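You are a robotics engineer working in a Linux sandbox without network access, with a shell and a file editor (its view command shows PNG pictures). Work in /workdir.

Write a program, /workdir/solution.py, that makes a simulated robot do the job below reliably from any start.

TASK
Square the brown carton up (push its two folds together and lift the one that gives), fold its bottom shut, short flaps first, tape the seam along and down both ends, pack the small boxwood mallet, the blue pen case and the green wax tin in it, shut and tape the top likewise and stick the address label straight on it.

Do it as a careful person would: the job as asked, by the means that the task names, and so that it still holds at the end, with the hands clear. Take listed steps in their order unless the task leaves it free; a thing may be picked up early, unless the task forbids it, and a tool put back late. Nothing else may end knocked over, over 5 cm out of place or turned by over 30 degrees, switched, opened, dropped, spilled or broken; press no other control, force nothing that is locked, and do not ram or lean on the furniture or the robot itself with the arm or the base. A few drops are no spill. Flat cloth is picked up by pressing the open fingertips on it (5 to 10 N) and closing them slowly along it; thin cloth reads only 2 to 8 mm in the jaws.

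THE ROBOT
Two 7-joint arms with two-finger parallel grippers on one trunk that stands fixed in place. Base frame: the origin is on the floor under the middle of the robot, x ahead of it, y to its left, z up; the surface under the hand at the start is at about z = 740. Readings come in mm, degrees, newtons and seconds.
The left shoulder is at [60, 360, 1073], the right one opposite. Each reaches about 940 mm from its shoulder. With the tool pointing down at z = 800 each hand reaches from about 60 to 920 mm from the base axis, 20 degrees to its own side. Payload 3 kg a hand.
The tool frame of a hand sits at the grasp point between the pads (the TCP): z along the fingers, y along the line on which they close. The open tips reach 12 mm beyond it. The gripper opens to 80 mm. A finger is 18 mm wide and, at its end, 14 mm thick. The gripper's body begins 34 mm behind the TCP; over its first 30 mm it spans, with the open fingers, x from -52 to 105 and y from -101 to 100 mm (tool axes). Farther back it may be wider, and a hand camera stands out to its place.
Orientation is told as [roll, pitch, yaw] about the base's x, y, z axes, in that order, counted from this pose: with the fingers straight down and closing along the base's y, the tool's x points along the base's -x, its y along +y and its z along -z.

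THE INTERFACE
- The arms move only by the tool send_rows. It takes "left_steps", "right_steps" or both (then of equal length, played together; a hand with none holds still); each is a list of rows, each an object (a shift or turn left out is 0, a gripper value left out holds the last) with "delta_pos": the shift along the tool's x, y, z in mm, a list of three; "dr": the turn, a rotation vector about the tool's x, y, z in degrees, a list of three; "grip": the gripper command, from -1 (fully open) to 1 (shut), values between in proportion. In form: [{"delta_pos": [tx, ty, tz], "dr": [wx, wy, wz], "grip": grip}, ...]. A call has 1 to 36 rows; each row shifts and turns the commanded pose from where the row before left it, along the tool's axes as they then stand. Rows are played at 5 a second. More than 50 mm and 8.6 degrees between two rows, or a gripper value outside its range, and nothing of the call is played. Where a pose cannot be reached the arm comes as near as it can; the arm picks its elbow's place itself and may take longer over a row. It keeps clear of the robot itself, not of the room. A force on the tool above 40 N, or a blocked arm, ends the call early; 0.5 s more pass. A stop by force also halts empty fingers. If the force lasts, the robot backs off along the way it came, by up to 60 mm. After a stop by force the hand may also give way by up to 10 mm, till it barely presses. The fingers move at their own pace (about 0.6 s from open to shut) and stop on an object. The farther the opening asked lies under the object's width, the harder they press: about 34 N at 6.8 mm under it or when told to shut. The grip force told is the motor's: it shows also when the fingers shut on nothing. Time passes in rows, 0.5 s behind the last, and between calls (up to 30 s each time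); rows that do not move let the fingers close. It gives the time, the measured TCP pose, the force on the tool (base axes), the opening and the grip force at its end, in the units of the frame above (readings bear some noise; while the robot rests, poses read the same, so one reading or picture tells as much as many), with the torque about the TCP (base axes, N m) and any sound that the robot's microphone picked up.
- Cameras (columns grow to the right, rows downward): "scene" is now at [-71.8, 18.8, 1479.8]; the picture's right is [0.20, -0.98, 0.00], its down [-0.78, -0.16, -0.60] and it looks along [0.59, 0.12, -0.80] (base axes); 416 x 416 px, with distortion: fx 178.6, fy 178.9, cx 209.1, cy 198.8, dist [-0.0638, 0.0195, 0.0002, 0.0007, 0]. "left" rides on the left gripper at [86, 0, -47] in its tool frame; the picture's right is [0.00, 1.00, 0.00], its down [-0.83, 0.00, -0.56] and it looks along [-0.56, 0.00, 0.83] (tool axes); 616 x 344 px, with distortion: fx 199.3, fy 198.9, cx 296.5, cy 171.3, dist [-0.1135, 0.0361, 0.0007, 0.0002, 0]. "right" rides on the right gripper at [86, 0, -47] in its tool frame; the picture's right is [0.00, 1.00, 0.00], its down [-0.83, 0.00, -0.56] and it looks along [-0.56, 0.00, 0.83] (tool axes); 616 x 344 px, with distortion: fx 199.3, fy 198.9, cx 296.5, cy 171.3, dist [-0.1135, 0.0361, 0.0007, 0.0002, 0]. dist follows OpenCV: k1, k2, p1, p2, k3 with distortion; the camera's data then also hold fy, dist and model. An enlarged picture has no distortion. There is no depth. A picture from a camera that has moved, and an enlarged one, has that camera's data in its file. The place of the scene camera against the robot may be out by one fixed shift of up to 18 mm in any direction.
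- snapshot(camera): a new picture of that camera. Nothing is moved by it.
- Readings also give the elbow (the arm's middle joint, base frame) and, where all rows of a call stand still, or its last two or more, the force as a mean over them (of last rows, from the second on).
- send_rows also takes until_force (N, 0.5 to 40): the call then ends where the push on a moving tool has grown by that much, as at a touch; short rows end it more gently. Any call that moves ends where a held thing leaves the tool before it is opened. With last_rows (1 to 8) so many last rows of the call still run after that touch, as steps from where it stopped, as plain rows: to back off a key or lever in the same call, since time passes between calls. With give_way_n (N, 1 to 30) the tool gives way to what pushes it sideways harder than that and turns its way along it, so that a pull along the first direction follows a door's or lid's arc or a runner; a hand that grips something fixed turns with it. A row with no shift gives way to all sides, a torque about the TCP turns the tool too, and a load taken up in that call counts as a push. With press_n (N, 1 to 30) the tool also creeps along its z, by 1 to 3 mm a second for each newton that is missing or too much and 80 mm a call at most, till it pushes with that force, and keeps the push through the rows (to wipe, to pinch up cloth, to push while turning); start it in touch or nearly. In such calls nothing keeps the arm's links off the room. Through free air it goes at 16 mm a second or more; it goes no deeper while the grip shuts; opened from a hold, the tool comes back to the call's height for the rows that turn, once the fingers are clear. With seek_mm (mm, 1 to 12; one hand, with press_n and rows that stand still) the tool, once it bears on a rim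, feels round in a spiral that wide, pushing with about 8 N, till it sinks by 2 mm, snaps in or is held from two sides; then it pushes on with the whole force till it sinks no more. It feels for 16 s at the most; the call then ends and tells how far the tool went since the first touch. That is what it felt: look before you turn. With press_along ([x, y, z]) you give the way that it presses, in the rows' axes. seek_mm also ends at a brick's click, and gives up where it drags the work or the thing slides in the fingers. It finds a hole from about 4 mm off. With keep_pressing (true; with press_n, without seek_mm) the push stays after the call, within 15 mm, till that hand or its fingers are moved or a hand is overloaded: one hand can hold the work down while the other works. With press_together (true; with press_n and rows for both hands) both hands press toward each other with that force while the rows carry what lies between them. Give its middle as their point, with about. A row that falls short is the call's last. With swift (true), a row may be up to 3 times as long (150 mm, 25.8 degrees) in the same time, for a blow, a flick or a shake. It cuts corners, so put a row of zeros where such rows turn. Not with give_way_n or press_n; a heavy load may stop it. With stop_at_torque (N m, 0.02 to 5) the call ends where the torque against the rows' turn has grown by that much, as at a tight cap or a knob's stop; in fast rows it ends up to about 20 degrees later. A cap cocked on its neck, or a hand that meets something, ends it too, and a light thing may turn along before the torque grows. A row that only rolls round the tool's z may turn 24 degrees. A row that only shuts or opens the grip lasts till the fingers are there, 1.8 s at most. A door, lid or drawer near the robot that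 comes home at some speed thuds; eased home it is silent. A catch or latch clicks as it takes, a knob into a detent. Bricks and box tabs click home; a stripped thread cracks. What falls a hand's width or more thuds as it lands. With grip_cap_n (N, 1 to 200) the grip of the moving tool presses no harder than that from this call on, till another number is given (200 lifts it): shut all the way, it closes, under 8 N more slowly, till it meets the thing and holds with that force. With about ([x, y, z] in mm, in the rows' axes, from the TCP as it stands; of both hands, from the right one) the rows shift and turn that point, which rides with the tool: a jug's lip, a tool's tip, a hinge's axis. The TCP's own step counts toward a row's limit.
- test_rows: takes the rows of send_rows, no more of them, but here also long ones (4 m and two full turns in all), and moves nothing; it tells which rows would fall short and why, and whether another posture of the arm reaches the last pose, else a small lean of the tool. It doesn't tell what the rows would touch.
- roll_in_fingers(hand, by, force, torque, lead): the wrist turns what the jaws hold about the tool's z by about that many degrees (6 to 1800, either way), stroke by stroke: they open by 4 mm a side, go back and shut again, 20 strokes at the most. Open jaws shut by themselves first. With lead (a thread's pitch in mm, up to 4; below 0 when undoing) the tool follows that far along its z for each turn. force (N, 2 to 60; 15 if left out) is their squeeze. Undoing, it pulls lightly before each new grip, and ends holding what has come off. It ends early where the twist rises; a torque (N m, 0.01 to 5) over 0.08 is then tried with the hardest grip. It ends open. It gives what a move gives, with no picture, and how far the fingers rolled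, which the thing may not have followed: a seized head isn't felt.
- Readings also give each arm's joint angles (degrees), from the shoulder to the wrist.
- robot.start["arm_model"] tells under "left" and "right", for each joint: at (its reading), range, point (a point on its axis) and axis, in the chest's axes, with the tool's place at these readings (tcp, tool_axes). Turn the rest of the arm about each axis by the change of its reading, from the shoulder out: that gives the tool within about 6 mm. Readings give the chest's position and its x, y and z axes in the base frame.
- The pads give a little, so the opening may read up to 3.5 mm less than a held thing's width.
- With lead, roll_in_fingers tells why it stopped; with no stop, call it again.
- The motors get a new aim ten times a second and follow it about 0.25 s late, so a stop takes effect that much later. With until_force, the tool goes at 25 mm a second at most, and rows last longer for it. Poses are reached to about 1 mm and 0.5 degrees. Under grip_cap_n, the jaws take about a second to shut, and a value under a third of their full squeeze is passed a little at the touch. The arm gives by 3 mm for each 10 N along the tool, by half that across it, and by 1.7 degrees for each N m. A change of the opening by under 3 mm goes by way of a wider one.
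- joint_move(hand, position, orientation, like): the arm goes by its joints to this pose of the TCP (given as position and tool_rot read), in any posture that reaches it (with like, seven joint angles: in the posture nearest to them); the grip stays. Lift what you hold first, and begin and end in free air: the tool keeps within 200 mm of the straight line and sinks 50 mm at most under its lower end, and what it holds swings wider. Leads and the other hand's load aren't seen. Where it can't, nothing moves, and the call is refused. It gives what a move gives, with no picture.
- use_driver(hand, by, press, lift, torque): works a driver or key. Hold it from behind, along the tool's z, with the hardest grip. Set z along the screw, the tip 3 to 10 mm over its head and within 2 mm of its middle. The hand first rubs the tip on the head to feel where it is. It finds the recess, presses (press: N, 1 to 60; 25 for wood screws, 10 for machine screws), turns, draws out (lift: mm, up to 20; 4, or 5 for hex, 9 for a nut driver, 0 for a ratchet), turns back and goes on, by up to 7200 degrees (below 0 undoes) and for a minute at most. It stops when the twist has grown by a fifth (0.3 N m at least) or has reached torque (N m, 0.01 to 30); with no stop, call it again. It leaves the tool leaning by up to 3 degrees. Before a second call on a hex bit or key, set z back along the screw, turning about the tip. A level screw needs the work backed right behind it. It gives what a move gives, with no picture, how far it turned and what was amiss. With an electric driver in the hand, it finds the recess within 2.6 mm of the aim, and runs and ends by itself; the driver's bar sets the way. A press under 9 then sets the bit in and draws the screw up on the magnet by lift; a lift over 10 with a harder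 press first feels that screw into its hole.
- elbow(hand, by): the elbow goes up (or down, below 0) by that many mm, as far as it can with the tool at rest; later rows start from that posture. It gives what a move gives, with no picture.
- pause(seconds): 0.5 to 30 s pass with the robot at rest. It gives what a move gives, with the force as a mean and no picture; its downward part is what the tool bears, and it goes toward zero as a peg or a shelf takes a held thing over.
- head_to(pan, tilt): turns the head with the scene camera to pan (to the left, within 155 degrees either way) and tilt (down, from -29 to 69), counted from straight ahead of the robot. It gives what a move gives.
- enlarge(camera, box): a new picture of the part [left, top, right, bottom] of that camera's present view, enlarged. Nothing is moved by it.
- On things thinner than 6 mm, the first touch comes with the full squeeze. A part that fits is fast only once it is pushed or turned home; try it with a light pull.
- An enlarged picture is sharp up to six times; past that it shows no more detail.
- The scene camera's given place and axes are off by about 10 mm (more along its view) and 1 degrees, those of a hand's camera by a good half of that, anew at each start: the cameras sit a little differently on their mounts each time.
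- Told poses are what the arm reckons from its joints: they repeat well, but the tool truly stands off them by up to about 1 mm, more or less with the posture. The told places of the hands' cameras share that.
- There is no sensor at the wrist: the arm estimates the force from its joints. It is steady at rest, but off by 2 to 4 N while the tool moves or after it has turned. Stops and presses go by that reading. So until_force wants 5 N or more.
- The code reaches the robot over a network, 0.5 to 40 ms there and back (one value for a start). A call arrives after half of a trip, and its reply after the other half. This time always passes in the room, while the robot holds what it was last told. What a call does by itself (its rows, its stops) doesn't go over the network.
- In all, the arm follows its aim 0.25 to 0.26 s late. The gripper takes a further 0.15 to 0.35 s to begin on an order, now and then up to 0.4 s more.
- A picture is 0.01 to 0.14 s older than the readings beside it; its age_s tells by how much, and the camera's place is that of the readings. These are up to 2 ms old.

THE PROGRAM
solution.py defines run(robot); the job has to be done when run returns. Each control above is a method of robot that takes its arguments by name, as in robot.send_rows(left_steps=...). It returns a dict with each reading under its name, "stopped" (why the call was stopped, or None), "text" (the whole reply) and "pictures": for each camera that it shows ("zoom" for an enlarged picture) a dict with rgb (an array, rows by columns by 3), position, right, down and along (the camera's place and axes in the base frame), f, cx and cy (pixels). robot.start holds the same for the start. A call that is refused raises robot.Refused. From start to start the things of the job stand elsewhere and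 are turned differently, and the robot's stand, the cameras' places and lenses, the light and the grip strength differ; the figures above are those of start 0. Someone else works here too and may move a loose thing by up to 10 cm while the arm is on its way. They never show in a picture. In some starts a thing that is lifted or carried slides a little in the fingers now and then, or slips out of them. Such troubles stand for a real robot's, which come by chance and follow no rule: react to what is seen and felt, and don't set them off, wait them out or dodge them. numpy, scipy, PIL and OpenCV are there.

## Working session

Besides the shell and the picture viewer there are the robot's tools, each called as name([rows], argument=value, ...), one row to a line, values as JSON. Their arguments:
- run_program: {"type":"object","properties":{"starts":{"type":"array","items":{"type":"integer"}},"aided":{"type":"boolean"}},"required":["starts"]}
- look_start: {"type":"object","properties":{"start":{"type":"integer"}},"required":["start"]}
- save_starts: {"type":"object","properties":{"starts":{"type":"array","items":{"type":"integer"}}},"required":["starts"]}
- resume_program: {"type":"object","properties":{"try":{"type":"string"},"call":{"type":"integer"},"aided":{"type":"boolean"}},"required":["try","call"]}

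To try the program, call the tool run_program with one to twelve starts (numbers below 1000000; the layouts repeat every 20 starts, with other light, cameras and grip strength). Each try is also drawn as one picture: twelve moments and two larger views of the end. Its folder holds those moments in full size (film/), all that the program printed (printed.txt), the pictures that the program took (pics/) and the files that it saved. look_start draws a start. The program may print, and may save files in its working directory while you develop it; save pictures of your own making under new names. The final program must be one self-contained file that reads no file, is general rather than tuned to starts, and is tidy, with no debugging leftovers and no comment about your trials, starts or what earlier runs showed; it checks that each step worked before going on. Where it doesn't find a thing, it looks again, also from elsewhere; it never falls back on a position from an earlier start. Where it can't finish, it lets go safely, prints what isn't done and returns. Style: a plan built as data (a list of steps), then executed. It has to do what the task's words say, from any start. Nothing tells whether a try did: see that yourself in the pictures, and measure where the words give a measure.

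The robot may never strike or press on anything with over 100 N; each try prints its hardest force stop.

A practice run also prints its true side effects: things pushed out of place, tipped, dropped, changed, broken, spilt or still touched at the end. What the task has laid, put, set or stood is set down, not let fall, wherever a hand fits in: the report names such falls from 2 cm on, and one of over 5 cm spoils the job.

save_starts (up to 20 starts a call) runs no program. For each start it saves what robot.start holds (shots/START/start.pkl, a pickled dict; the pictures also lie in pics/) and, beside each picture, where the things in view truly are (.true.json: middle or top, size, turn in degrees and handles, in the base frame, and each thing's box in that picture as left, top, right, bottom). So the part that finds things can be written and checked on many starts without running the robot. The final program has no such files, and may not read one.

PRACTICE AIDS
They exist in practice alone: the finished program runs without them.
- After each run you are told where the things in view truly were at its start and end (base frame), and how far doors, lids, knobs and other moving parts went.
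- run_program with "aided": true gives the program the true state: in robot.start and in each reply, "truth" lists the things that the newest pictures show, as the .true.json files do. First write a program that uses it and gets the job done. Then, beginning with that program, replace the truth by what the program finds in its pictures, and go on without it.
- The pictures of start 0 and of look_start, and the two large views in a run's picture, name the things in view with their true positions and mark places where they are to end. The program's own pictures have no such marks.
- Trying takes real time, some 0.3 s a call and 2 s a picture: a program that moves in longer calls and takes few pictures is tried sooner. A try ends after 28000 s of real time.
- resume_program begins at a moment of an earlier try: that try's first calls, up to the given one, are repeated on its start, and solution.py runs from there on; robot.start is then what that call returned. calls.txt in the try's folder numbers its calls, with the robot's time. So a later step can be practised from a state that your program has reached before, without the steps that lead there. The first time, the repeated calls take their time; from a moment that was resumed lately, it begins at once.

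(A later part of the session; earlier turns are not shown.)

```bash
cd /workdir && cat src/a_core.py src/b1_room.py
```

```text
"""Squares a flat carton up, tapes its bottom, packs it, tapes its top and labels it.

Lengths are in mm, angles in degrees, forces in N. Heights in a Place count from the table.
"""
from collections import namedtuple

import cv2
import numpy as np
from scipy import ndimage, optimize, signal
from scipy.spatial.transform import Rotation

# ---------------------------------------------------------------- geometry

X, Y, Z = np.eye(3)
TABLE = 740.0
HANDS = ("left", "right")
SIDE = {"left": 1, "right": -1}
ELBOW_ROOM = 385.0   # a wall runs along the robot's left side
REACH = 335, 780     # from a shoulder to its wrist
FINGERS_DOWN = np.diag([-1.0, 1.0, -1.0])


class Failed(Exception):
    """A step did not work."""


def vec(*values):
    return np.array(values, float)


def unit(v):
    return np.asarray(v, float) / np.linalg.norm(v)


def sin(angle):
    return np.sin(np.radians(angle))


def cos(angle):
    return np.cos(np.radians(angle))


def heading(v):
    return np.degrees(np.arctan2(v[1], v[0]))


def wrap(angle, period=360):
    return (angle + period / 2) % period - period / 2


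def rot(axis, angle):
    return Rotation.from_rotvec(unit(axis) * np.radians(angle)).as_matrix()


def turn_between(a, b):
    """The rotation vector that takes axes a to axes b, in a's own axes."""
    return Rotation.from_matrix(a.T @ b).as_rotvec(degrees=True)


def tool_axes(camera_side, lean=0.0):
    """Fingers down, hand camera toward camera_side, the wrist leaning that way by lean."""
    upright = np.column_stack([camera_side, np.cross(camera_side, Z), -Z])
    return rot(np.cross(Z, camera_side), lean) @ upright


class Pose(namedtuple("Pose", "p R gap", defaults=(None,))):
    """Place and axes of a tool, with the opening of its fingers (None: as it is)."""

    def plus(self, shift):
        return self._replace(p=self.p + shift)

    def with_gap(self, gap):
        return self._replace(gap=gap)

    def toward(self, other, share):
        turn = Rotation.from_rotvec(share * turn_between(self.R, other.R), degrees=True)
        return Pose(self.p + share * (other.p - self.p), self.R @ turn.as_matrix(), other.gap)


class Place:
    """A level frame on the table. Calling it takes a Pose in it to the base frame."""

    def __init__(self, x, y, yaw=0.0):
        self.x, self.y, self.yaw = float(x), float(y), float(yaw)
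        self.p, self.R = vec(x, y, TABLE), rot(Z, yaw)

    def __call__(self, pose):
        return Pose(self.at(pose.p), self.R @ pose.R, pose.gap)

    def at(self, points):
        return self.p + np.asarray(points, float) @ self.R.T

    def moved(self, x=0.0, y=0.0, yaw=0.0):
        return Place(*self.at((x, y, 0))[:2], self.yaw + yaw)

    def inside(self, pose):
        return Pose((pose.p - self.p) @ self.R, self.R.T @ pose.R, pose.gap)

    def toward(self, other, share):
        return Place(*(self.p + share * (other.p - self.p))[:2], self.yaw + share * wrap(other.yaw - self.yaw))


# ---------------------------------------------------------------- the arms

class ArmModel:
    """Kinematics of one arm, used to ask for postures with the elbow up."""

    def __init__(self, model, chest, chest_axes):
        self.at, self.range = np.array(model["at"]), np.array(model["range"])
        self.points = chest + np.array(model["point"]) @ chest_axes
        self.axes = np.array(model["axis"]) @ chest_axes
        self.tcp = chest + np.array(model["tcp"]) @ chest_axes
        self.tool = (np.array(model["tool_axes"]) @ chest_axes).T

    def forward(self, joints):
        """The tool's pose, the Jacobian (metres and radians) and the elbow at these joint angles."""
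        R, t, lines = np.eye(3), np.zeros(3), []
        for point, axis, angle in zip(self.points, self.axes, joints - self.at):
            lines.append((R @ point + t, R @ axis))
            turn = rot(axis, angle)
            R, t = R @ turn, t + R @ (point - turn @ point)
        tcp = R @ self.tcp + t
        jacobian = np.array([np.r_[np.cross(a, tcp - p) / 1000, a] for p, a in lines]).T
        return Pose(tcp, R @ self.tool), jacobian, lines[3][0]

    def nearer(self, joints, goal, keep_twist=False):
        """One step of the joints toward goal, the least that will do, as the arm takes it."""
        now, jacobian, _ = self.forward(joints)
        if keep_twist:
            jacobian[:, 2] = 0
        error = np.r_[(goal.p - now.p) / 1000, np.radians(now.R @ turn_between(now.R, goal.R))]
        return joints + np.degrees(jacobian.T @ np.linalg.solve(jacobian @ jacobian.T + 1e-4 * np.eye(6), error))

    def posture(self, goal, twist=0, roll=0):
        """Joint angles for goal with that twist of the upper arm (0: elbow up) and about that roll of the forearm."""
        joints = vec(-heading(goal.p - self.points[0]) - twist, 10, twist, 130, roll, 55, -45)
        begin = self.forward(joints)[0]
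        for share in np.minimum(np.arange(1, 17) / 12, 1):
            joints = self.nearer(joints, begin.toward(goal, share), keep_twist=True)
        middle = self.range.mean(axis=1)
        return middle + wrap(joints - middle)

    def least_twist(self, goal):
        """The least twist of the upper arm that keeps the elbow well away from the wall."""
        twists = (0, 20, -20, 40, -40)
        return next((twist for twist in twists if self.forward(self.posture(goal, twist))[2][1] < ELBOW_ROOM - 15), 0)

    def margin(self, joints, way):
        """How far the arm, led from joints along way, stays from its limits, straight joints and the wall."""
        least = np.inf
        for pose in way:
            joints = self.nearer(self.nearer(joints, pose), pose)
            reached, _, elbow = self.forward(joints)
            limits = [*(joints - self.range[:, 0]), *(self.range[:, 1] - joints), abs(joints[5]), joints[3] - 35,
                      ELBOW_ROOM - elbow[1]]
            least = min(least, min(limits) - np.linalg.norm(reached.p - pose.p))
        return least

    def best_posture(self, way):
        """The margin and the joint angles of the best posture to begin way in."""
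        postures = [self.posture(way[0], twist, roll) for twist in (0, -30, 30, -55, 55) for roll in (0, -130, 130)]
        return max(((self.margin(joints, way), joints) for joints in postures), key=lambda entry: entry[0])

    def wrist(self, pose):
        """The way from the shoulder to the wrist."""
        return pose.p - 207 * pose.R[:, 2] - self.points[1]

    def span(self, pose):
        return np.linalg.norm(self.wrist(pose)[:2])

    def within_reach(self, pose):
        """The pose, shifted from or to the shoulder if the elbow cannot fold or stretch that far."""
        x, y, z = self.wrist(pose)
        least, most = np.sqrt(np.maximum(np.square(REACH) - z ** 2, 0))
        return pose.plus((np.clip(np.hypot(x, y), least, most) - np.hypot(x, y)) * unit((x, y, 0)))


class Arms:
    """Moves the hands through poses of the base frame and keeps the last readings."""

    def __init__(self, robot):
        self.robot, self.now, self.heard = robot, robot.start, []
        self.aim = {hand: self.pose(hand) for hand in HANDS}
        chest = np.array(self.now["chest position"]), np.array(self.now["chest axes"])
        self.model = {hand: ArmModel(robot.start["arm_model"][hand], *chest) for hand in HANDS}

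    def pose(self, hand):
        turn = Rotation.from_euler("xyz", self.now[hand + "_tool_rot"], degrees=True)
        return Pose(vec(*self.now[hand + "_position"]), turn.as_matrix() @ FINGERS_DOWN)

    def force(self, hand):
        return vec(*self.now[hand + "_wrist_force"])

    def gap(self, hand):
        return self.now[hand + "_finger_gap"]

    def joints(self, hand):
        return vec(*self.now[hand + "_joint angles"])

    def call(self, name, **arguments):
        reply = getattr(self.robot, name)(**arguments)
        if "left_position" in reply:
            self.now = reply
        for line in reply["text"].splitlines():
            if line.startswith("heard:"):
                self.heard += [sound.strip() for sound in line[6:].split(",")]
        return reply

    def picture(self, camera):
        return self.call("snapshot", camera=camera)["pictures"][camera]

    def wait(self, seconds):
        self.call("pause", seconds=seconds)

    def try_move(self, left=None, right=None, step=40.0, turn=8.0, dwell=0, **options):
        """Takes each hand through its pose or list of poses. Returns why it stopped early, or None."""
        ways = {hand: [self.aim[hand]] + ([way] if isinstance(way, Pose) else list(way))
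                for hand, way in zip(HANDS, (left, right)) if way is not None}
        rows = []
        for i in range(1, len(next(iter(ways.values())))):
            legs = {hand: way[i - 1:i + 1] for hand, way in ways.items()}
            count = 1 + int(max(max(np.linalg.norm(b.p - a.p) / step, np.linalg.norm(turn_between(a.R, b.R)) / turn)
                                for a, b in legs.values()) - 1e-6)
            rows += [{hand: a.toward(b, k / count) for hand, (a, b) in legs.items()} for k in range(1, count + 1)]
        rows += rows[-1:] * dwell
        while rows:
            count = self._rows_with_elbow_in(rows[:36])
            if count == 0:
                model, aim = self.model["left"], self.aim["left"]
                self.swing("left", aim, model.posture(aim, model.least_twist(rows[-1]["left"]) or model.least_twist(aim)))
                count = self._rows_with_elbow_in(rows[:36])
            stopped = self._send(rows[:count], options) if count else "the left elbow has no room"
            if stopped:
                return stopped
            rows = rows[count:]
        return None

    def _rows_with_elbow_in(self, rows):
        """How many rows can be played before the left elbow swings out toward the wall."""
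        model, joints = self.model["left"], self.joints("left")
        limit = max(ELBOW_ROOM, model.forward(joints)[2][1] + 3)
        for count, row in enumerate(rows if "left" in rows[0] else ()):
            joints = model.nearer(model.nearer(joints, row["left"]), row["left"])
            if model.forward(joints)[2][1] > limit:
                return count
        return len(rows)

    def _send(self, rows, options):
        steps = {hand: [] for hand in rows[0]}
        for row in rows:
            for hand, pose in row.items():
                last, self.aim[hand] = self.aim[hand], pose.with_gap(None)
                steps[hand].append({"delta_pos": (last.R.T @ (pose.p - last.p)).tolist(),
                                    "dr": turn_between(last.R, pose.R).tolist()})
                if pose.gap is not None:
                    steps[hand][-1]["grip"] = float(np.clip(1 - pose.gap / 40, -1, 1))
        stopped = self.call("send_rows", **{hand + "_steps": s for hand, s in steps.items()}, **options)["stopped"]
        for hand in HANDS:
            miss = np.linalg.norm(self.pose(hand).p - self.aim[hand].p)
            short = hand in steps and miss > 4 + 0.5 * np.linalg.norm(self.force(hand))
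            if stopped or short:
                self.aim[hand] = self.pose(hand)
            if short and not stopped:
                return f"the {hand} hand fell {miss:.0f} mm short"
        return stopped

    def move(self, left=None, right=None, **options):
        stopped = self.try_move(left, right, **options)
        if stopped:
            raise Failed(stopped)

    def go(self, hand, way, **options):
        self.move(**{hand: way}, **options)

    def shift(self, hand, by, **options):
        self.go(hand, self.aim[hand].plus(by), **options)

    def grip(self, hand, gap):
        self.go(hand, self.aim[hand].with_gap(gap))

    def grasp(self, hand, width):
        self.grip(hand, 0)
        self.check_hold(hand, width)

    def check_hold(self, hand, width):
        if abs(self.gap(hand) - width) > 6:
            raise Failed(f"the {hand} fingers hold {self.gap(hand):.0f} mm instead of {width:.0f}")

    def swing(self, hand, goal, like=None):
        """Goes to goal by the joints, through free air. Returns whether the arm could."""
        angles = Rotation.from_matrix(goal.R @ FINGERS_DOWN).as_euler("xyz", degrees=True)
        like = self.model[hand].posture(goal, self.model[hand].least_twist(goal)) if like is None else like
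        try:
            stopped = self.call("joint_move", hand=hand, position=goal.p.tolist(), orientation=angles.tolist(),
                                like=like.tolist())["stopped"]
        except self.robot.Refused:
            return False
        self.aim[hand] = self.pose(hand)
        if stopped:
            raise Failed(stopped)
        return True

    def turn_wrist(self, hand, goal):
        """Turns the last joint to where goal needs it; its stop rules out some of the short ways round."""
        model, joints = self.model[hand], self.joints(hand)
        turned = np.r_[joints[:6], np.clip(model.posture(goal, model.least_twist(goal))[6], *(model.range[6] + (10, -10)))]
        if abs(turned[6] - joints[6]) > 45:
            self.swing(hand, Pose(self.aim[hand].p, model.forward(turned)[0].R), turned)

    def set_elbow(self, hand, twist=0):
        twist = twist or self.model[hand].least_twist(self.aim[hand])
        if abs(self.joints(hand)[2] - twist) > (8 if twist else 25):
            self.swing(hand, self.aim[hand], self.model[hand].posture(self.aim[hand], twist))


# ---------------------------------------------------------------- shapes and free room

LEAFLET_LEAN = 27.0
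HEAD = vec(-70, 0, 1480)

# A block is (x, y, half length, half width, corner radius, height) in its thing's Place.
SHAPES = {
    "pen case": [(0, 0, 75, 20, 0, 24)],
    "tin": [(0, 0, 28, 28, 28, 24)],
    "mallet": [(-52, 0, 46, 27, 8, 54), (45, 0, 53, 14, 5, 42)],    # x toward the handle
    "feeder": [(26, 0, 59, 60, 0, 76), (0, 0, 57, 38, 0, 76)],      # from the label's middle, x away from its free end
    "gun": [(-88, -17, 66, 11, 0, 46), (35, 10, 53, 53, 53, 60), (70, -40, 84, 23, 0, 60)],
    "leaflet": [(98 + x / 2, 0, 98 - x / 2, 212, 0, 1.97 * (x + 17)) for x in range(0, 120, 17)],   # from its foot
    "table": [(0, 515, 2000, 500, 0, 2000), (1200, 0, 500, 2000, 0, 2000)],   # from its near left corner: the walls
    "flat carton": [(0, 0, 137, 206, 0, 13)],
    "open carton": [(0, 0, 124, 89, 0, 190), (0, 0, 122, 155, 0, 165)],
}


def lattice(xs, ys, zs, pitch=15):
    axes = [np.linspace(a, b, 2 + int(abs(b - a) / pitch)) for a, b in (xs, ys, zs)]
    return np.stack(np.meshgrid(*axes), -1).reshape(-1, 3)


HAND = np.vstack([lattice((-20, 20), (-102, 102), (-34, -40)), lattice((-30, 30), (-102, 102), (-60, -95), 25),
                  lattice((-52, -30), (-16, 16), (-44, -82), 25), lattice((75, 110), (-22, 22), (-50, -85), 25),
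                  lattice((-45, 45), (-45, 45), (-110, -260), 40)])
FLAT = lattice((-137, 137), (-206, 206), (5, 5), 20)[::2]
STANDING = lattice((-124, 124), (-89, 89), (5, 5), 20)[::2]


def hand_points(pose):
    finger = lattice((-10, 10), (pose.gap / 2, pose.gap / 2 + 15), (12, -34))
    return pose.p + np.vstack([HAND, finger, finger * (1, -1, 1)]) @ pose.R.T


def hands_at(*poses):
    return np.vstack([hand_points(pose) for pose in poses])


def outline(name, place):
    """Points all over a thing, at a low height."""
    points = []
    for x, y, a, b, radius, _ in SHAPES[name]:
        a, b = a - 0.2 * radius, b - 0.2 * radius
        points.append(lattice((x - a, x + a), (y - b, y + b), (5, 5))[::2])
    return place.at(np.vstack(points))


def clearance(points, things):
    """The least distance from the points to the things, a dict of Places; below 0 inside one."""
    least = np.inf
    for name, place in things.items():
        local = (points - place.p) @ place.R
        for x, y, a, b, radius, height in SHAPES[name]:
            over = np.abs(local[:, :2] - (x, y)) - (a - radius, b - radius)
            beside = np.linalg.norm(np.maximum(over, 0), axis=1) + np.minimum(over.max(axis=1), 0) - radius
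            least = min(least, np.maximum(beside, local[:, 2] - height).min())
    return least


def without(things, *names):
    return {name: place for name, place in things.items() if name not in names}
```

```bash
cd /workdir && cat src/b2_see.py
```

```text
# ---------------------------------------------------------------- seeing

def cuboid(xs, ys, zs):
    return np.array([(x, y, z) for x in xs for y in ys for z in zs], float)


def rings(axis, centre, *sections):
    """Circles round an axis; a section is (way along the axis, radius)."""
    spokes = np.array([rot(axis, angle) @ Y for angle in range(0, 360, 12)])
    return np.vstack([vec(*centre) + way * axis + radius * spokes for way, radius in sections])


def on_leaflet(*points):
    return np.array([(up * sin(LEAFLET_LEAN), y, up * cos(LEAFLET_LEAN)) for y, up in points])


# Hues are log(red / green) and log(blue / green), less those of the table.
HUES = {"card": (0.18, -0.24), "tape": (0.35, -0.62), "yellow": (0.17, -0.82), "green": (-0.39, -0.29),
        "navy": (-0.29, 0.49), "blue": (-0.40, 0.43)}

# How a thing looks: its colour, the turn after which it looks alike, the point that shows
# in the middle of its patch of colour, and its convex parts.
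Look = namedtuple("Look", "colour period middle parts")
LOOKS = {
    "gun": Look("blue", 360, (36, 11, 55), [rings(Z, (36, 10.5, 0), (55, 38)), cuboid((-151.5, -23), (-26, -8), (14, 44))]),
    "feeder": Look("label", 180, (5, 0, 75), [cuboid((-57.5, 57.5), (-38, 38), (75.3,))]),
    "leaflet": Look("taped card", 360, on_leaflet((102, 53))[0],
                    [on_leaflet((117, 91), (55, 67), (55, 40), (86, 16), (149, 40), (149, 67)),
                     on_leaflet((-52, 15), (-52, 83), (-147, 83), (-147, 15)),
                     on_leaflet((178, 249), (126, 230), (126, 193), (178, 213))]),
    "pen case": Look("navy", 180, (0, 0, 12), [cuboid((-74.5, 74.5), (-19.5, 19.5), (0, 24))]),
    "tin": Look("green", 1, (0, 0, 12), [rings(Z, (0, 0, 0), (0, 26.5), (24, 27.5))]),
    "mallet": Look("yellow", 360, (-20, 0, 25),
                   [rings(X, (0, 0, 26.5), (-97, 22), (-90, 26.8), (-19, 24.8), (-8.5, 20)),
                    rings(X, (0, 0, 23.5), (-10, 11), (80, 13)), rings(X, (0, 0, 22), (78, 13), (89, 14.7), (95.5, 11))]),
    "flat carton": Look("card", 180, (0, 0, 7),
                        [np.vstack([cuboid((-137, 141), (-203.5,), (8,)), cuboid((-137, 133), (203,), (0, 7))])]),
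}

# The dark parts of an open hand, in its tool frame: both pads and the camera.
HAND_MARKS = [cuboid((-9.5, 9.5), (40, 49), (-4.6, 9.9)), cuboid((-9.5, 9.5), (-49, -40), (-4.6, 9.9)),
              vec(92.3, 0, -65.5) + cuboid(*[(-12, 12)] * 3) @ rot(Y, 34)]


def drawn(parts, shape):
    """The pixels that convex parts cover."""
    canvas = np.zeros(shape, np.uint8)
    for part in parts:
        cv2.fillConvexPoly(canvas, cv2.convexHull(np.round(16 * part).astype(np.int32)), 1, shift=4)
    return canvas


def sample(image, pixels):
    return ndimage.map_coordinates(image, np.moveaxis(pixels, -1, 0)[::-1], order=1, mode="nearest", output=float)


def outline_of(parts, shape):
    """Points along the outline of convex parts, as weights of the parts' corners, and the normals there."""
    corners, weights, normals, first = np.vstack(parts), [], [], 0
    for part in parts:
        hull = first + cv2.convexHull(part.astype(np.float32), returnPoints=False).ravel()
        first += len(part)
        for a, b in zip(hull, np.roll(hull, -1)):
            side = corners[b] - corners[a]
            count = 1 + int(np.linalg.norm(side) / 4)
            weights.append(np.zeros((count, len(corners))))
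            weights[-1][:, b] = (np.arange(count) + 0.5) / count
            weights[-1][:, a] = 1 - weights[-1][:, b]
            normals += [unit((side[1], -side[0]))] * count
    weights, normals = np.vstack(weights), np.array(normals)
    outer = sample(drawn(parts, shape), weights @ corners + 2.5 * normals) < 0.5
    return weights[outer], normals[outer]


class View:
    """A picture with its camera's data; error is the camera's turn and shift against what is told."""

    def __init__(self, picture, error, table_colour=(1, 1, 1)):
        self.picture, self.shape = picture, picture["rgb"].shape[:2]
        self.with_error(error)
        self.f, self.centre = vec(picture["f"], picture.get("fy", picture["f"])), vec(picture["cx"], picture["cy"]) - 0.5
        self.rgb = cv2.GaussianBlur(picture["rgb"].astype(np.float32), (0, 0), 0.7) + 4
        logs = np.log(self.rgb / table_colour)
        self.light, self.hue = logs[..., 1], logs[..., ::2] - logs[..., 1:2]

    def with_error(self, error):
        self.position = vec(*self.picture["position"]) + error[3:]
        self.axes = Rotation.from_rotvec(error[:3], degrees=True).apply([self.picture[k] for k in ("right", "down", "along")])
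        return self

    def stretch(self, flat):
        (k1, k2), r2 = self.picture.get("dist", (0, 0))[:2], np.minimum(np.sum(flat ** 2, axis=-1, keepdims=True), 3.5)
        return 1 + k1 * r2 + k2 * r2 ** 2

    def pixels(self, points):
        local = (points - self.position) @ self.axes.T
        flat = local[..., :2] / np.maximum(local[..., 2:], 10)
        return self.centre + self.f * flat * self.stretch(flat)

    def point(self, pixel, height):
        flat = seen = (pixel - self.centre) / self.f
        for _ in range(4):
            flat = seen / self.stretch(flat)
        ray = np.r_[flat, 1] @ self.axes
        return self.position + ray * (TABLE + height - self.position[2]) / ray[2]

    def mask(self, colour):
        """How much each pixel has that colour, from 0 to 1."""
        if colour in HUES:
            off = np.linalg.norm(self.hue - HUES[colour], axis=-1) / np.linalg.norm(HUES[colour])
            return np.clip(1.5 - (4 if colour in ("tape", "yellow") else 2) * off, 0, 1)
        if colour == "taped card":
            along, across = np.moveaxis(self.hue @ rot(Z, heading(HUES["card"]) - 3)[:2, :2], -1, 0)
            return np.clip((along - 1.5 * np.abs(across)) / 0.14 - 0.5, 0, 1)
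        grey = np.clip(3 - 8 * np.linalg.norm(self.hue, axis=-1), 0, 1)
        dark = np.clip(0.5 - (self.light + 0.6) / 0.4, 0, 1)
        if colour == "label":
            solid = np.uint8(ndimage.grey_opening(grey * dark, 2) > 0.5)
            hulls = map(cv2.convexHull, cv2.findContours(solid, cv2.RETR_EXTERNAL, cv2.CHAIN_APPROX_SIMPLE)[0])
            return (1 - dark) * drawn([hull for hull in hulls if np.ptp(hull, axis=0).max() < 0.25 * self.f[0]], self.shape)
        return grey * dark

    def edges(self, mask, points, normals, reach):
        """How far along its normal from each point the mask ends in a sharp edge; nan where it does not."""
        steps = np.arange(-reach, reach + 0.1, 0.25)

        def fall(image, way):
            inner, outer = (sample(image, points[:, None] + (steps[:, None] + w) * normals[:, None]) for w in (-way, way))
            return inner - outer

        ends = (fall(mask, 3) + fall(mask, 4.5)) / 2
        sharp = np.linalg.norm([fall(self.rgb[..., k], 0.8) for k in range(3)], axis=0)
        rating = sharp * np.clip(4 * ends - 1.2, 0, 1) * (1 - 0.3 * np.abs(steps) / max(reach, 8))
        return np.where(rating.max(axis=1) > 6, steps[rating.argmax(axis=1)], np.nan)

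    def fit_outline(self, colour, model, values, reaches=(16, 10, 6, 4, 4)):
        """Changes values till the outline of the parts model(values) lies on the edges of that colour.

        Returns them and the share of the outline that does.
        """
        values, mask = vec(*values), self.mask(colour)
        for reach in reaches:
            weights, normals = outline_of([self.pixels(part) for part in model(values)], self.shape)
            points, *moved = (weights @ self.pixels(np.vstack(model(values + change))) for change in (0, *np.eye(len(values))))
            ways = self.edges(mask, points, normals, reach)
            seen = np.isfinite(ways)
            if seen.sum() < 10:
                return values, 0.0
            slopes = np.sum((moved - points) * normals, axis=-1).T
            fit = optimize.least_squares(lambda change: np.r_[slopes[seen] @ change - ways[seen], 0.2 * change],
                                         np.zeros(len(values)), loss="cauchy", f_scale=reach / 3)
            values = values + fit.x
        return values, np.sum(np.abs(fit.fun[:seen.sum()]) < 3) / len(seen)

    def fit(self, look, guess):
        """The Place near guess where a thing of that look stands, and the share of its outline that is seen."""
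        (x, y, yaw), share = self.fit_outline(look.colour, lambda v: [Place(*v).at(part) for part in look.parts],
                                              (guess.x, guess.y, guess.yaw))
        return Place(x, y, wrap(yaw, look.period)), share

    def best_shift(self, colour, parts):
        """The shift in pixels that lays the parts best on a patch of that colour."""
        inside = drawn([self.pixels(part) for part in parts], self.shape)
        match = signal.correlate(self.mask(colour), 2.0 * inside - cv2.dilate(inside, np.ones((11, 11))), "same")
        return np.unravel_index(match.argmax(), match.shape)[::-1] - vec(*self.shape[::-1]) // 2

    def find(self, look, place):
        """As fit, for a thing that may have been shifted from place."""
        middle = place.at(look.middle)
        pixel = self.pixels(middle) + self.best_shift(look.colour, [place.at(part) for part in look.parts])
        shifted = Place(*(place.p + self.point(pixel, look.middle[2]) - middle)[:2], place.yaw)
        return max((self.fit(look, guess) for guess in (place, shifted)), key=lambda fit: fit[1])

    def candidates(self, look):
        """Places where a thing of that look may stand, the likeliest first."""
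        mask = cv2.morphologyEx(np.uint8(self.mask(look.colour) > 0.5), cv2.MORPH_OPEN, np.ones((3, 3)))
        _, patches, sizes, middles = cv2.connectedComponentsWithStats(cv2.morphologyEx(mask, cv2.MORPH_CLOSE, np.ones((5, 5))))

        def match(place):
            inside = drawn([self.pixels(place.at(part)) for part in look.parts], self.shape)
            around = cv2.dilate(inside, np.ones((7, 7)))
            return np.sum(mask & inside) / (1 + np.sum(mask & around | inside))

        places = []
        for patch in 1 + np.argsort(-sizes[1:, cv2.CC_STAT_AREA])[:12]:
            x, y, _ = self.point(middles[patch], look.middle[2])
            if 150 < x < 1100 and abs(y) < 700:
                places.append(max((Place(x, y, yaw).moved(-look.middle[0], -look.middle[1]) for yaw in range(-180, 180, 10)), key=match))
        return sorted((place for place in places if match(place) > 0.35), key=match, reverse=True)


def colour_of_table(picture, xs, ys):
    view = View(picture, np.zeros(6))
    pixels = view.pixels(lattice(xs, ys, (TABLE, TABLE)))
    colours = np.array([sample(view.rgb[..., k], pixels) for k in range(3)]).T
    return np.median(colours[colours[:, 2] > np.percentile(colours[:, 2], 35)], axis=0)


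class HandEye:
    """A hand's camera. Made with the open hand high over the table: the pads show how it sits on its mount."""

    def __init__(self, arms, hand):
        self.arms, self.hand = arms, hand
        picture, pose = arms.picture(hand), arms.pose(hand)
        self.table_colour = colour_of_table(picture, (420, 650), (SIDE[hand] * 250, SIDE[hand] * 500))
        shift, share = View(picture, np.zeros(6), self.table_colour).fit_outline(
            "dark", lambda shift: [pose.p + (pad - shift) @ pose.R.T for pad in HAND_MARKS[:2]], np.zeros(3), (20, 16, 10, 6, 4))
        self.shift = shift * (share > 0.4)

    def look(self, points=None):
        return View(self.arms.picture(self.hand), np.r_[0, 0, 0, self.arms.pose(self.hand).R @ self.shift], self.table_colour)


class Eye:
    """Takes enlarged views with the scene camera and finds things in them."""

    def __init__(self, arms):
        self.arms, self.error, self.wide = arms, np.zeros(6), arms.picture("scene")
        self.table_colour = colour_of_table(self.wide, (420, 820), (-480, 480))

    def look(self, points, margin=40):
        """A view of the points with about margin round them."""
        view = View(self.wide, self.error)
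        pixels, size = view.pixels(np.vstack([points + margin * way for way in (X, -X, Y, -Y)])), vec(*view.shape[::-1])
        sides = np.round(size * np.clip(np.max(np.ptp(pixels, axis=0) / size), 1 / 7, 1))
        corner = np.round(np.clip((pixels.min(axis=0) + pixels.max(axis=0) - sides) / 2, 0, size - sides))
        reply = self.arms.call("enlarge", camera="scene", box=np.r_[corner, corner + sides].astype(int).tolist())
        return View(reply["pictures"]["zoom"], self.error, self.table_colour)

    def overview(self):
        return self.look(cuboid((200, 950), (-520, 570), (TABLE,)), 0)

    def follow(self, look, place):
        """Looks closely where a thing is thought to be; returns its Place and the share of its outline seen."""
        for _ in range(3):
            last, (place, share) = place, self.look(place.at(np.vstack(look.parts))).find(look, place)
            if np.linalg.norm(place.p - last.p) < 25:
                break
        return place, share

    def spot_hand(self, hand):
        """A view of the open hand, its TCP and the pixel where that shows; None if the hand is not made out."""
        pose = self.arms.pose(hand)
        view = self.look(pose.p, 100)

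        def marks(shift):
            return [pose.p + part @ pose.R.T + shift @ view.axes[:2] for part in HAND_MARKS]

        found = view.best_shift("dark", marks(np.zeros(2)))
        shift, share = view.fit_outline("dark", marks, found * (view.axes[2] @ (pose.p - view.position)) / view.f)
        return (view, pose.p, view.pixels(pose.p + shift @ view.axes[:2])) if share > 0.5 else None

    def adjust(self, spots):
        """Finds the camera's error from spots of the hands. Returns how many of them agree with it."""
        def misses(error):
            return np.array([(view.with_error(error).pixels(point) - pixel) * 800 / view.f for view, point, pixel in spots])

        self.error = optimize.least_squares(lambda error: np.r_[misses(error).ravel(), error / (3, 3, 3, 40, 40, 40)],
                                            self.error, loss="soft_l1", f_scale=0.7).x
        return np.sum(np.linalg.norm(misses(self.error), axis=1) < 1.5)


class Sighting(Place):
    """Where a thing was seen. Just before it is touched, confirm looks whether it is still there."""

    def __init__(self, place, look, eye):
        super().__init__(place.x, place.y, place.yaw)
        self.look, self.eye = look, eye

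    def confirm(self):
        if self.eye:
            place, share = self.eye.look(self.at(np.vstack(self.look.parts))).find(self.look, self)
            log('  confirm', self.look.colour, diff(place, self), '%.2f' % share)  # DEV
            if share > 0.3 and np.linalg.norm(place.p - self.p) > 14:
                raise Failed("it is no longer where it was seen")


def table_corner(view):
    """The table's near left corner, from the steepest rises of light across its two edges."""
    def edge(ways, across, spread):
        light = np.exp(2 * sample(view.light, view.pixels(ways[:, None, None] * across + spread + TABLE * Z)))
        return ways[np.argmax(ndimage.gaussian_filter1d(np.percentile(light, 75, axis=1), 2, order=1))]

    front = edge(np.arange(150, 520, 3), X, np.outer(np.arange(-450, 450, 10), Y))
    return Place(front, edge(np.arange(720, 440, -3), Y, np.outer(front + np.arange(250, 550, 10), X)))


def survey(view, names, known):
    """The Places of those of the named things that the view shows apart from the known things."""
    found = {}
    for name in names:
        look = LOOKS[name]
        fits = [(place, share) for place, share in (view.fit(look, guess) for guess in view.candidates(look)[:4])
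                if share > 0.6 and clearance(place.at([look.middle]), {**known, **found}) > 10]
        if fits:
            found[name] = max(fits, key=lambda fit: fit[1])[0]
    return found


def park(arms, hands=HANDS):
    """Takes the open hands out of the scene camera's way, with their last joints as they are."""
    def parked(hand):
        model, home = arms.model[hand], Pose(vec(420, SIDE[hand] * 350, TABLE + 380), tool_axes(-X), 80)
        return home._replace(R=model.forward(np.r_[model.posture(home)[:6], arms.joints(hand)[6]])[0].R)

    hover(arms, 295, **{hand: parked(hand) for hand in hands})


def calibrate(arms, eye):
    """Shows the scene camera both hands at several places and takes its error from that."""
    spots = []
    for places in (((450, 230, 280), (400, -150, 280)), ((420, 330, 130), (360, -330, 130)),
                   ((420, 130, 130), (400, -150, 130)), ((640, 200, 130), (520, -420, 130))):
        arms.move(*(Pose(vec(x, y, TABLE + z), tool_axes(unit((-x, -y, 0)), -15), 80) for x, y, z in places), dwell=2)
        spots += filter(None, map(eye.spot_hand, HANDS))
        agreeing = eye.adjust(spots) if spots else 0
    if agreeing < 4:
        raise Failed("the scene camera does not make out the hands")
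```

```bash
cd /workdir && cat src/c1_skills.py src/c2_square.py
```

```text
# ---------------------------------------------------------------- the carton

HALF_LENGTH, HALF_WIDTH = 122.0, 87.0   # from the middle to the walls' middle planes
CARD, FLAP = 3.5, 85.0
RIM_UPSIDE_DOWN, RIM_UPRIGHT = 187.0, 104.0   # height of the upper long flaps' creases
SHORT_DROP = 4.0                              # the short flaps' creases lie this much lower


def on_flap(out, crease, angle, lean, reach, off=0.0, inside=False):
    """Both fingertips on a flap that is folded inward by angle, reach from its crease."""
    side = -1 if inside else 1
    along, normal = Z * cos(angle) - out * sin(angle), side * (Z * sin(angle) + out * cos(angle))
    R = tool_axes(out, lean)
    contacts = [(reach, R @ vec(-9 * side, 0, 12)), (reach - 18, R @ vec(9 * side, 0, 12)),
                (FLAP, R @ vec(-9 * side, 0, 12 - FLAP + reach))]
    distance, corner = min(contacts, key=lambda contact: normal @ contact[1])
    return Pose(crease + distance * along - corner + (CARD / 2 + off) * normal, R, 60)


def on_long_flap(hand, rim, angle, off=0.0, inside=False):
    out = SIDE[hand] * Y
    lean, reach = (20, 65) if inside else (35, np.interp(angle, [-53, -15, 40], [68, 72, 60]))
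    return on_flap(out, HALF_WIDTH * out + rim * Z, angle, lean, reach, off, inside)


def on_short_flap(end, rim, angle, off=0.0):
    """At the far end (1) the hand begins upright, as the arm is nearly stretched there."""
    lean = np.interp(angle, [0, 40], [0, 15]) if end > 0 else 22
    return on_flap(end * X, HALF_LENGTH * end * X + (rim - SHORT_DROP) * Z, angle, lean, 62, off)


def sweep(first, last, step=5.0):
    return np.linspace(first, last, int(np.ceil(abs(last - first) / step)) + 1)


def both(arms, place, way, **options):
    """Moves both hands; way(hand) gives a hand's poses in place."""
    arms.move(*([place(pose) for pose in way(hand)] for hand in HANDS), **options)


def hover(arms, height, **goals):
    """Takes hands over their goals without going below height, and sets their wrists and elbows right."""
    def raised(hand, pose):
        return arms.model[hand].within_reach(pose.plus(Z * max(0, TABLE + height - pose.p[2])))

    low = {hand: raised(hand, arms.aim[hand]) for hand in goals if arms.aim[hand].p[2] < TABLE + height - 5}
    if low:
        arms.move(**low)
    goals = {hand: raised(hand, goal) for hand, goal in goals.items()}
    for hand, goal in goals.items():
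        arms.turn_wrist(hand, goal)
    arms.move(**goals, step=48, turn=8.5)
    for hand in goals:
        arms.set_elbow(hand)


def spread_long_flaps(arms, box, rim):
    def way(hand):
        def at(angle, off=0.0):
            return on_long_flap(hand, rim, angle, off, inside=True)
        return ([at(0, 14)] + [at(a) for a in sweep(0, -98)] + [at(-98)] * 6
                + [at(a, 4) for a in sweep(-95, -45, 10)] + [at(-45, 4).plus(70 * Z)])

    hover(arms, rim + 125, **{hand: box(way(hand)[0]) for hand in HANDS})
    box.confirm()
    both(arms, box, way)


def fold_short_flaps(arms, box, rim):
    far = "left" if box.at(HALF_LENGTH * X)[1] > 0 else "right"

    def at(hand, angle, off=0.0):
        return on_short_flap(1 if hand == far else -1, rim, angle, off)

    hover(arms, rim + 115, **{hand: box(at(hand, 0, 18)) for hand in HANDS})
    box.confirm()
    both(arms, box, lambda hand: [at(hand, 0, 18)] + [at(hand, a) for a in sweep(0, 110)])
    arms.wait(15)
    both(arms, box, lambda hand: [at(hand, a, 4) for a in sweep(105, 55, 10)] + [at(hand, 20, 4).plus(45 * Z)])


def fold_long_flaps(arms, box, rim):
    def halfway(hand):
        beside = on_long_flap(hand, rim, -53, 15)
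        return [box(pose) for pose in [beside.plus(33 * SIDE[hand] * Y), beside]
                + [on_long_flap(hand, rim, a) for a in sweep(-53, 45)]]

    on_shorts = box(Pose(vec(0, 30, rim - 6), tool_axes(Y), 80))
    hover(arms, rim + 110, left=on_shorts, right=halfway("right")[0])
    box.confirm()
    arms.move(on_shorts.plus(50 * Z), halfway("right")[0])
    arms.move(on_shorts, halfway("right")[1], step=8)
    arms.go("right", halfway("right")[2:])
    arms.go("left", box(Pose(vec(0, 45, rim + 90), tool_axes(Y), 60)), step=15)
    hover(arms, rim + 110, left=halfway("left")[0])
    arms.go("left", halfway("left"))
    both(arms, box, lambda hand: [on_long_flap(hand, rim, a) for a in sweep(50, 92)])
    arms.wait(10)
    both(arms, box, lambda hand: [on_long_flap(hand, rim, a, 4) for a in sweep(85, 40)]
         + [on_long_flap(hand, rim, 40, 4).plus(60 * Z)])


# ---------------------------------------------------------------- the tape gun

# The gun's frame as it lies: x toward its head, y toward the side of its roll.
GUN_GRIP = Pose(vec(-42, -17, 31), tool_axes(-X, -10))
ROLLER, ROLLER_RADIUS, GUN_HANDLE = vec(141.5, -50.5, 29), 12.0, 22.0


def holding_gun(x, z, pitch):
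    """The hand that has the roller at (x, z) over the seam, the gun's head pitched down by pitch."""
    head = rot(Y, pitch) @ X
    axes = np.column_stack([head, np.cross(-Y, head), -Y])
    return Pose(vec(x, 0, z) + axes @ (GUN_GRIP.p - ROLLER), axes @ GUN_GRIP.R)


def take_gun(arms, gun):
    grip = gun(GUN_GRIP)
    hover(arms, 300, right=grip.with_gap(52))
    arms.go("right", grip.plus(55 * Z))
    gun.confirm()
    arms.go("right", grip, step=15)
    arms.grasp("right", GUN_HANDLE)
    peek(arms, "right", "gun0")  # DEV
    arms.shift("right", 20 * Z, step=5)
    arms.shift("right", 270 * Z)
    peek(arms, "right", "gun1")  # DEV


def put_gun_back(arms, gun):
    grip = gun(GUN_GRIP)
    arms.go("right", grip.plus(290 * Z))
    arms.go("right", grip.plus(15 * Z))
    arms.go("right", grip, step=4)
    arms.grip("right", 52)
    arms.shift("right", 200 * Z)


def press_flaps(arms, box, rim):
    """The left hand holds both long flaps shut, one fingertip on each."""
    R = tool_axes(-X, 25)

    def at(angle):
        tip = vec(-75, 0, rim + 57 * cos(angle) + CARD / 2 * sin(angle))
        return box(Pose(tip - R @ vec(9, 0, 12), R, min(80, 2 * (HALF_WIDTH - 57 * sin(angle)))))

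    hover(arms, rim + 110, left=at(55))
    box.confirm()
    arms.go("left", [at(55).plus(25 * Z)] + [at(a) for a in sweep(55, 96, 4)], dwell=3)


def feel_for_top(arms, at):
    """Lowers the roller, at(z), step by step; returns the z at which it first touches."""
    z = 6.0
    arms.go("right", at(z), step=5, dwell=3)
    free = arms.force("right")[2]
    while z > -12:
        z -= 1.5
        arms.go("right", at(z), dwell=2)
        push = arms.force("right")[2] - free
        if push > 2.5:
            return z + 0.22 * push
    raise Failed("the roller does not meet the flaps")


def run_tape(arms, box, rim):
    wall, top = HALF_LENGTH + CARD / 2 + ROLLER_RADIUS, rim + CARD / 2 + ROLLER_RADIUS
    longer = 0.0

    def gun(x, z, pitch):
        return box(holding_gun(x - longer * cos(pitch), z + longer * sin(pitch), pitch))

    press_flaps(arms, box, rim)
    arms.go("right", [gun(wall + 14, rim - 20, 80).plus(-130 * Y), gun(wall + 14, rim - 45, 80)])
    peek(arms, "right", "gun2")  # DEV
    arms.go("right", gun(wall - 7, rim - 45, 80), step=3, dwell=3)
    arms.go("right", gun(wall - 7, rim - 5, 80), step=6, dwell=1)
    arms.go("right", [gun(wall - 8, rim + 4, 78), gun(wall - 13, rim + 10, 75), gun(120, top + 4, 70)], step=4, turn=1.5)
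    longer = feel_for_top(arms, lambda z: gun(119, top + z, 70)) / sin(70)
    arms.go("right", gun(66, top - 1.3, 70), step=6, dwell=1)

    R = tool_axes(Y, 35)
    hold = box(Pose(vec(20, 62, rim + CARD / 2) - R @ vec(9, 0, 12), R, 80))
    arms.shift("left", vec(-10, 0, 30), step=10)
    arms.shift("left", vec(-20, 20, 50))
    arms.swing("left", hold.plus(vec(-70, 60, 70)))
    arms.go("left", [hold.plus(vec(-70, 60, 60)), hold.plus(vec(0, 15, 15))])
    arms.go("left", [hold.plus(5 * Z), hold.plus(-7 * Z)], step=5, dwell=1)

    arms.go("right", [gun(x, top - np.interp(x, [-60, 66], [2.5, 1.3]), np.interp(x, [-100, 66], [41, 70]))
                      for x in sweep(60, -120, 9)], dwell=1)
    arms.go("right", [gun(-wall - 2, rim + 9, 41), gun(-wall - 5, rim - 4, 41)], step=4, dwell=2)
    arms.go("right", gun(-wall + 5, rim - 6, 41), step=3, dwell=2)
    arms.go("right", gun(-wall + 5, rim - 47, 41), step=5, dwell=2)
    arms.heard.clear()
    for pitch in range(46, 80, 5):
        blade = max(0, 27 * sin(pitch) - 11 * cos(pitch) - ROLLER_RADIUS)
        arms.go("right", gun(-wall + 5 - blade, rim - 47, pitch), turn=1.5, dwell=2)
        if "snap" in arms.heard:
            break
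    arms.shift("right", box.R @ (-30 * X), step=4)
    arms.move(arms.aim["left"].plus(60 * Z), arms.aim["right"].plus(120 * Z))
    arms.go("right", gun(-40, rim + 80, 80).plus(-150 * Y))
    peek(arms, "right", "gun3")  # DEV


def squeezing(hand, height, lean, camera_up, off=-5.0):
    """The edges of both fingertips on a long wall."""
    out = SIDE[hand] * Y
    R = tool_axes(-out, -lean) if camera_up else tool_axes(out, lean)
    edge = R @ vec(9 if camera_up else -9, 0, 12)
    return Pose((HALF_WIDTH + CARD / 2 + off) * out + height * Z - edge, R, 80)


def turn_over(arms, box, goal):
    """Squeezes the long walls between the fingertips of both hands and rolls the carton over."""
    def rolled(hand, angle):
        level = squeezing(hand, 230, 90, True)
        return level._replace(R=rot(Y, -angle) @ level.R)

    hover(arms, 260, **{hand: box(squeezing(hand, 110, 50, True, 40)) for hand in HANDS})
    box.confirm()
    both(arms, box, lambda hand: [squeezing(hand, 110, 50, True, 15)])
    both(arms, box, lambda hand: [squeezing(hand, 110, 50, True)], step=3, dwell=2)
    both(arms, box, lambda hand: [squeezing(hand, 130, 50, True)], step=6)
    both(arms, box, lambda hand: [squeezing(hand, 130 + 2.5 * (a - 50), a, True) for a in sweep(50, 90, 4)])
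    both(arms, box, lambda hand: [rolled(hand, a) for a in sweep(0, 180, 6)])
    both(arms, goal, lambda hand: [rolled(hand, 180)], step=10, turn=2)
    both(arms, goal, lambda hand: [squeezing(hand, np.interp(a, [30, 90], [128, 230]), a, False) for a in sweep(90, 30, 4)])
    both(arms, goal, lambda hand: [squeezing(hand, 106, 30, False)], step=3, dwell=2)
    both(arms, goal, lambda hand: [squeezing(hand, 107, 30, False, 25)], step=8)
    both(arms, goal, lambda hand: [squeezing(hand, 230, 30, False, 30)])


# ---------------------------------------------------------------- squaring the carton up

# The flat carton's Place: its middle, x away from the bottom flaps. The right fold is the one that gives.
LEFT_FOLD, LONG_WALL, SHORT_WALL, TUBE = 205.0, 240.0, 170.0, 272.0
CARRY_ANGLE, OVERBEND = 38.0, 135.0


def tube_corners(angle):
    """The corners of the lying carton with its short walls raised by angle."""
    lower = cuboid((-TUBE / 2, TUBE / 2), (LEFT_FOLD + 2, LEFT_FOLD - LONG_WALL - 2), (0,))
    return np.vstack([lower, lower + vec(0, -SHORT_WALL * cos(angle), SHORT_WALL * sin(angle) + CARD)])


def at_left_fold(angle, off=0.0):
    """The left hand backs off as the wall comes up, to keep its body clear of it."""
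    up = np.interp(angle, [56, 72], [0, 32])
    back = max(0, *(43 - (height + up) * cos(angle) / sin(angle) for height in (56, 94)))
    beside = np.interp(angle, [12, 30, 45, 60, 85, 94], [6, 9, 10, 14, 11, 10])
    return Pose(vec(0, LEFT_FOLD + beside + back + off, 15.3 + up), tool_axes(Y), 60)


def at_right_fold(angle, off=0.0):
    """The right fingers lift their fold, which then nests between them and the palm to be pushed over.

    They lean away while they slide down, or the step above the pads would catch on the fold.
    """
    fold = vec(0, LEFT_FOLD - LONG_WALL - SHORT_WALL * cos(angle), 2 + SHORT_WALL * sin(angle))
    tilt = rot(X, -np.interp(angle, [72, 84, 90, 94, 117], [0, -12, -7, 0, 25]))
    normal = rot(X, 90 - angle) @ -Y if angle > 80 else tilt @ -Y
    beside = np.interp(angle, [12, 30], [-3, 2]) + off - min(normal @ tilt @ vec(0, 9, z) for z in (-12, 34))
    palm = min((tilt @ vec(0, y, z))[2] for y, z in ((10, 34), (20, 35), (52, 44)))
    z = np.interp(angle, [8, 20, 84, 91, 97, 108, 115], [41.5, 40.5, 40, 5, 1.5, 0, 1.7]) + (off if angle > 80 else 0) - palm
    y = (beside - normal[2] * z) / normal[1] + np.interp(angle, [97, 135], [0, 10])
    return Pose(fold + vec(0, y, z), tilt @ tool_axes(-Y), 60)


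def at_fold(hand, angle, off=0.0):
    return (at_left_fold if hand == "left" else at_right_fold)(angle, off)


def slide_flat(arms, flat, way):
    """Presses the fingertips of both hands on the flat carton and leads it through the Places of way."""
    def on(hand, place, height):
        out = SIDE[hand] * Y
        return place.moved(yaw=-(way[0].yaw + way[-1].yaw) / 2)(Pose(95 * out + (13 + height) * Z, tool_axes(out, 10), 30))

    hover(arms, 160, **{hand: on(hand, flat, 0) for hand in HANDS})
    arms.move(*(on(hand, flat, 40) for hand in HANDS))
    flat.confirm()
    heights = {hand: 9 + feel(arms, hand, on(hand, flat, 9), 4) for hand in HANDS}
    arms.move(*([on(hand, place, heights[hand]) for place in way] for hand in HANDS), step=10)
    arms.move(*(on(hand, way[-1], 100) for hand in HANDS))


def squeeze(arms, place):
    """How hard the hands push toward each other across place."""
    return (arms.force("left") - arms.force("right")) @ place.R[:, 1] / 2


def open_flat(arms, flat, angle, lying):
    """Pushes the folds together, lifts the right one from angle and carries the half-open carton to lying."""
    hover(arms, 110 + SHORT_WALL * sin(angle), **{hand: flat(at_fold(hand, angle, 12)) for hand in HANDS})
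    both(arms, flat, lambda hand: [at_fold(hand, angle, 12).plus(20 * Z)], step=25)
    flat.confirm()
    both(arms, flat, lambda hand: [at_fold(hand, angle, 12)], step=7, dwell=3)
    free, press = squeeze(arms, flat), 0.0
    angles = sweep(angle + 2.4, max(angle + 4, CARRY_ANGLE), 1.5)
    both(arms, flat, lambda hand: [at_fold(hand, angle), at_fold(hand, angles[0])], step=2, dwell=2)
    while angle < 6 and press < 15 and squeeze(arms, flat) - free < 24:
        press += 1.5
        both(arms, flat, lambda hand: [at_fold(hand, angles[0], -press)], dwell=2)

    def lifting(hand):
        return [at_fold(hand, a, np.interp(a, [6, 14], [-press, 0])) for a in angles]

    both(arms, flat, lifting, dwell=2)
    if squeeze(arms, flat) - free > 14:
        both(arms, flat, lambda hand: lifting(hand)[::-1] + [at_fold(hand, angle), at_fold(hand, angle, 12)])
        raise Failed("the carton tips up instead of opening")
    arms.move(*([flat.toward(lying, share)(at_fold(hand, angles[-1])) for share in sweep(0, 1, 0.2)] for hand in HANDS), step=8)
    return angles[-1]


def overbend(arms, lying, angle):
    """Raises the walls from angle to well past square, so that they spring back to square."""
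    both(arms, lying, lambda hand: [at_fold(hand, a) for a in (*sweep(angle, 82, 3), *sweep(84, 94, 0.7))], dwell=2)
    arms.go("left", [lying(at_left_fold(94, off)).plus(up * Z) for off, up in ((6, 0), (10, 60), (60, 160), (160, 220))])
    arms.go("right", [lying(at_right_fold(a)) for a in sweep(96, OVERBEND, 1.5)], dwell=2)
    arms.wait(22)
    arms.go("right", [lying(at_right_fold(a, np.interp(a, [100, 135], [7, 0]))) for a in sweep(133, 94, 3)])
    arms.go("right", [lying(at_right_fold(94, 7).plus(vec(0, y, z))) for y, z in ((-20, 5), (-40, 10), (-50, 80))], step=15)


def stood_up(lying):
    return lying.moved(21, LEFT_FOLD - LONG_WALL / 2, 90)


def stand_up(arms, lying, angle, way):
    """Hooks the upper bottom flap, tips the carton on its far end and carries it through the Places of way."""
    height = SHORT_WALL * sin(angle) + 2

    def at(tip, under=0.0, gap=None):
        R = rot(Y, max(tip, 45) - 90) @ tool_axes(-Y)
        flap = vec(TUBE / 2, LEFT_FOLD - LONG_WALL / 2 - SHORT_WALL * cos(angle), 0) + rot(Y, tip) @ vec(10 - TUBE, 0, height)
        drawn_back = vec(np.interp(tip, [45, 90], [0, -202]), 0, np.interp(tip, [45, 55], [0, 10]))
        return lying(Pose(flap + drawn_back - under * R[:, 1], R, gap))

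    before = at(0, 40, 80).plus(vec(-30, 0, -15))
    hover(arms, 260, right=before.plus(-20 * X))
    arms.go("right", before.plus(vec(-20, 0, 20)))
    lying.confirm()
    arms.go("right", [before, before.plus(25 * X)], step=12)
    arms.go("right", [at(a, np.interp(a, [10, 45], [40, 6]), np.interp(a, [10, 45], [80, 12])) for a in sweep(0, 45, 3)])
    arms.go("right", at(45, 0, 0), dwell=3)
    arms.go("right", [at(a) for a in sweep(48, 90, 3)])
    arms.go("right", [box(Pose(vec(0, -SHORT_WALL / 2, TUBE), tool_axes(-X))) for box in way], step=12, turn=5)
    arms.shift("right", -7 * Z, step=3)
    arms.grip("right", 30)
    arms.shift("right", 60 * Z)
```

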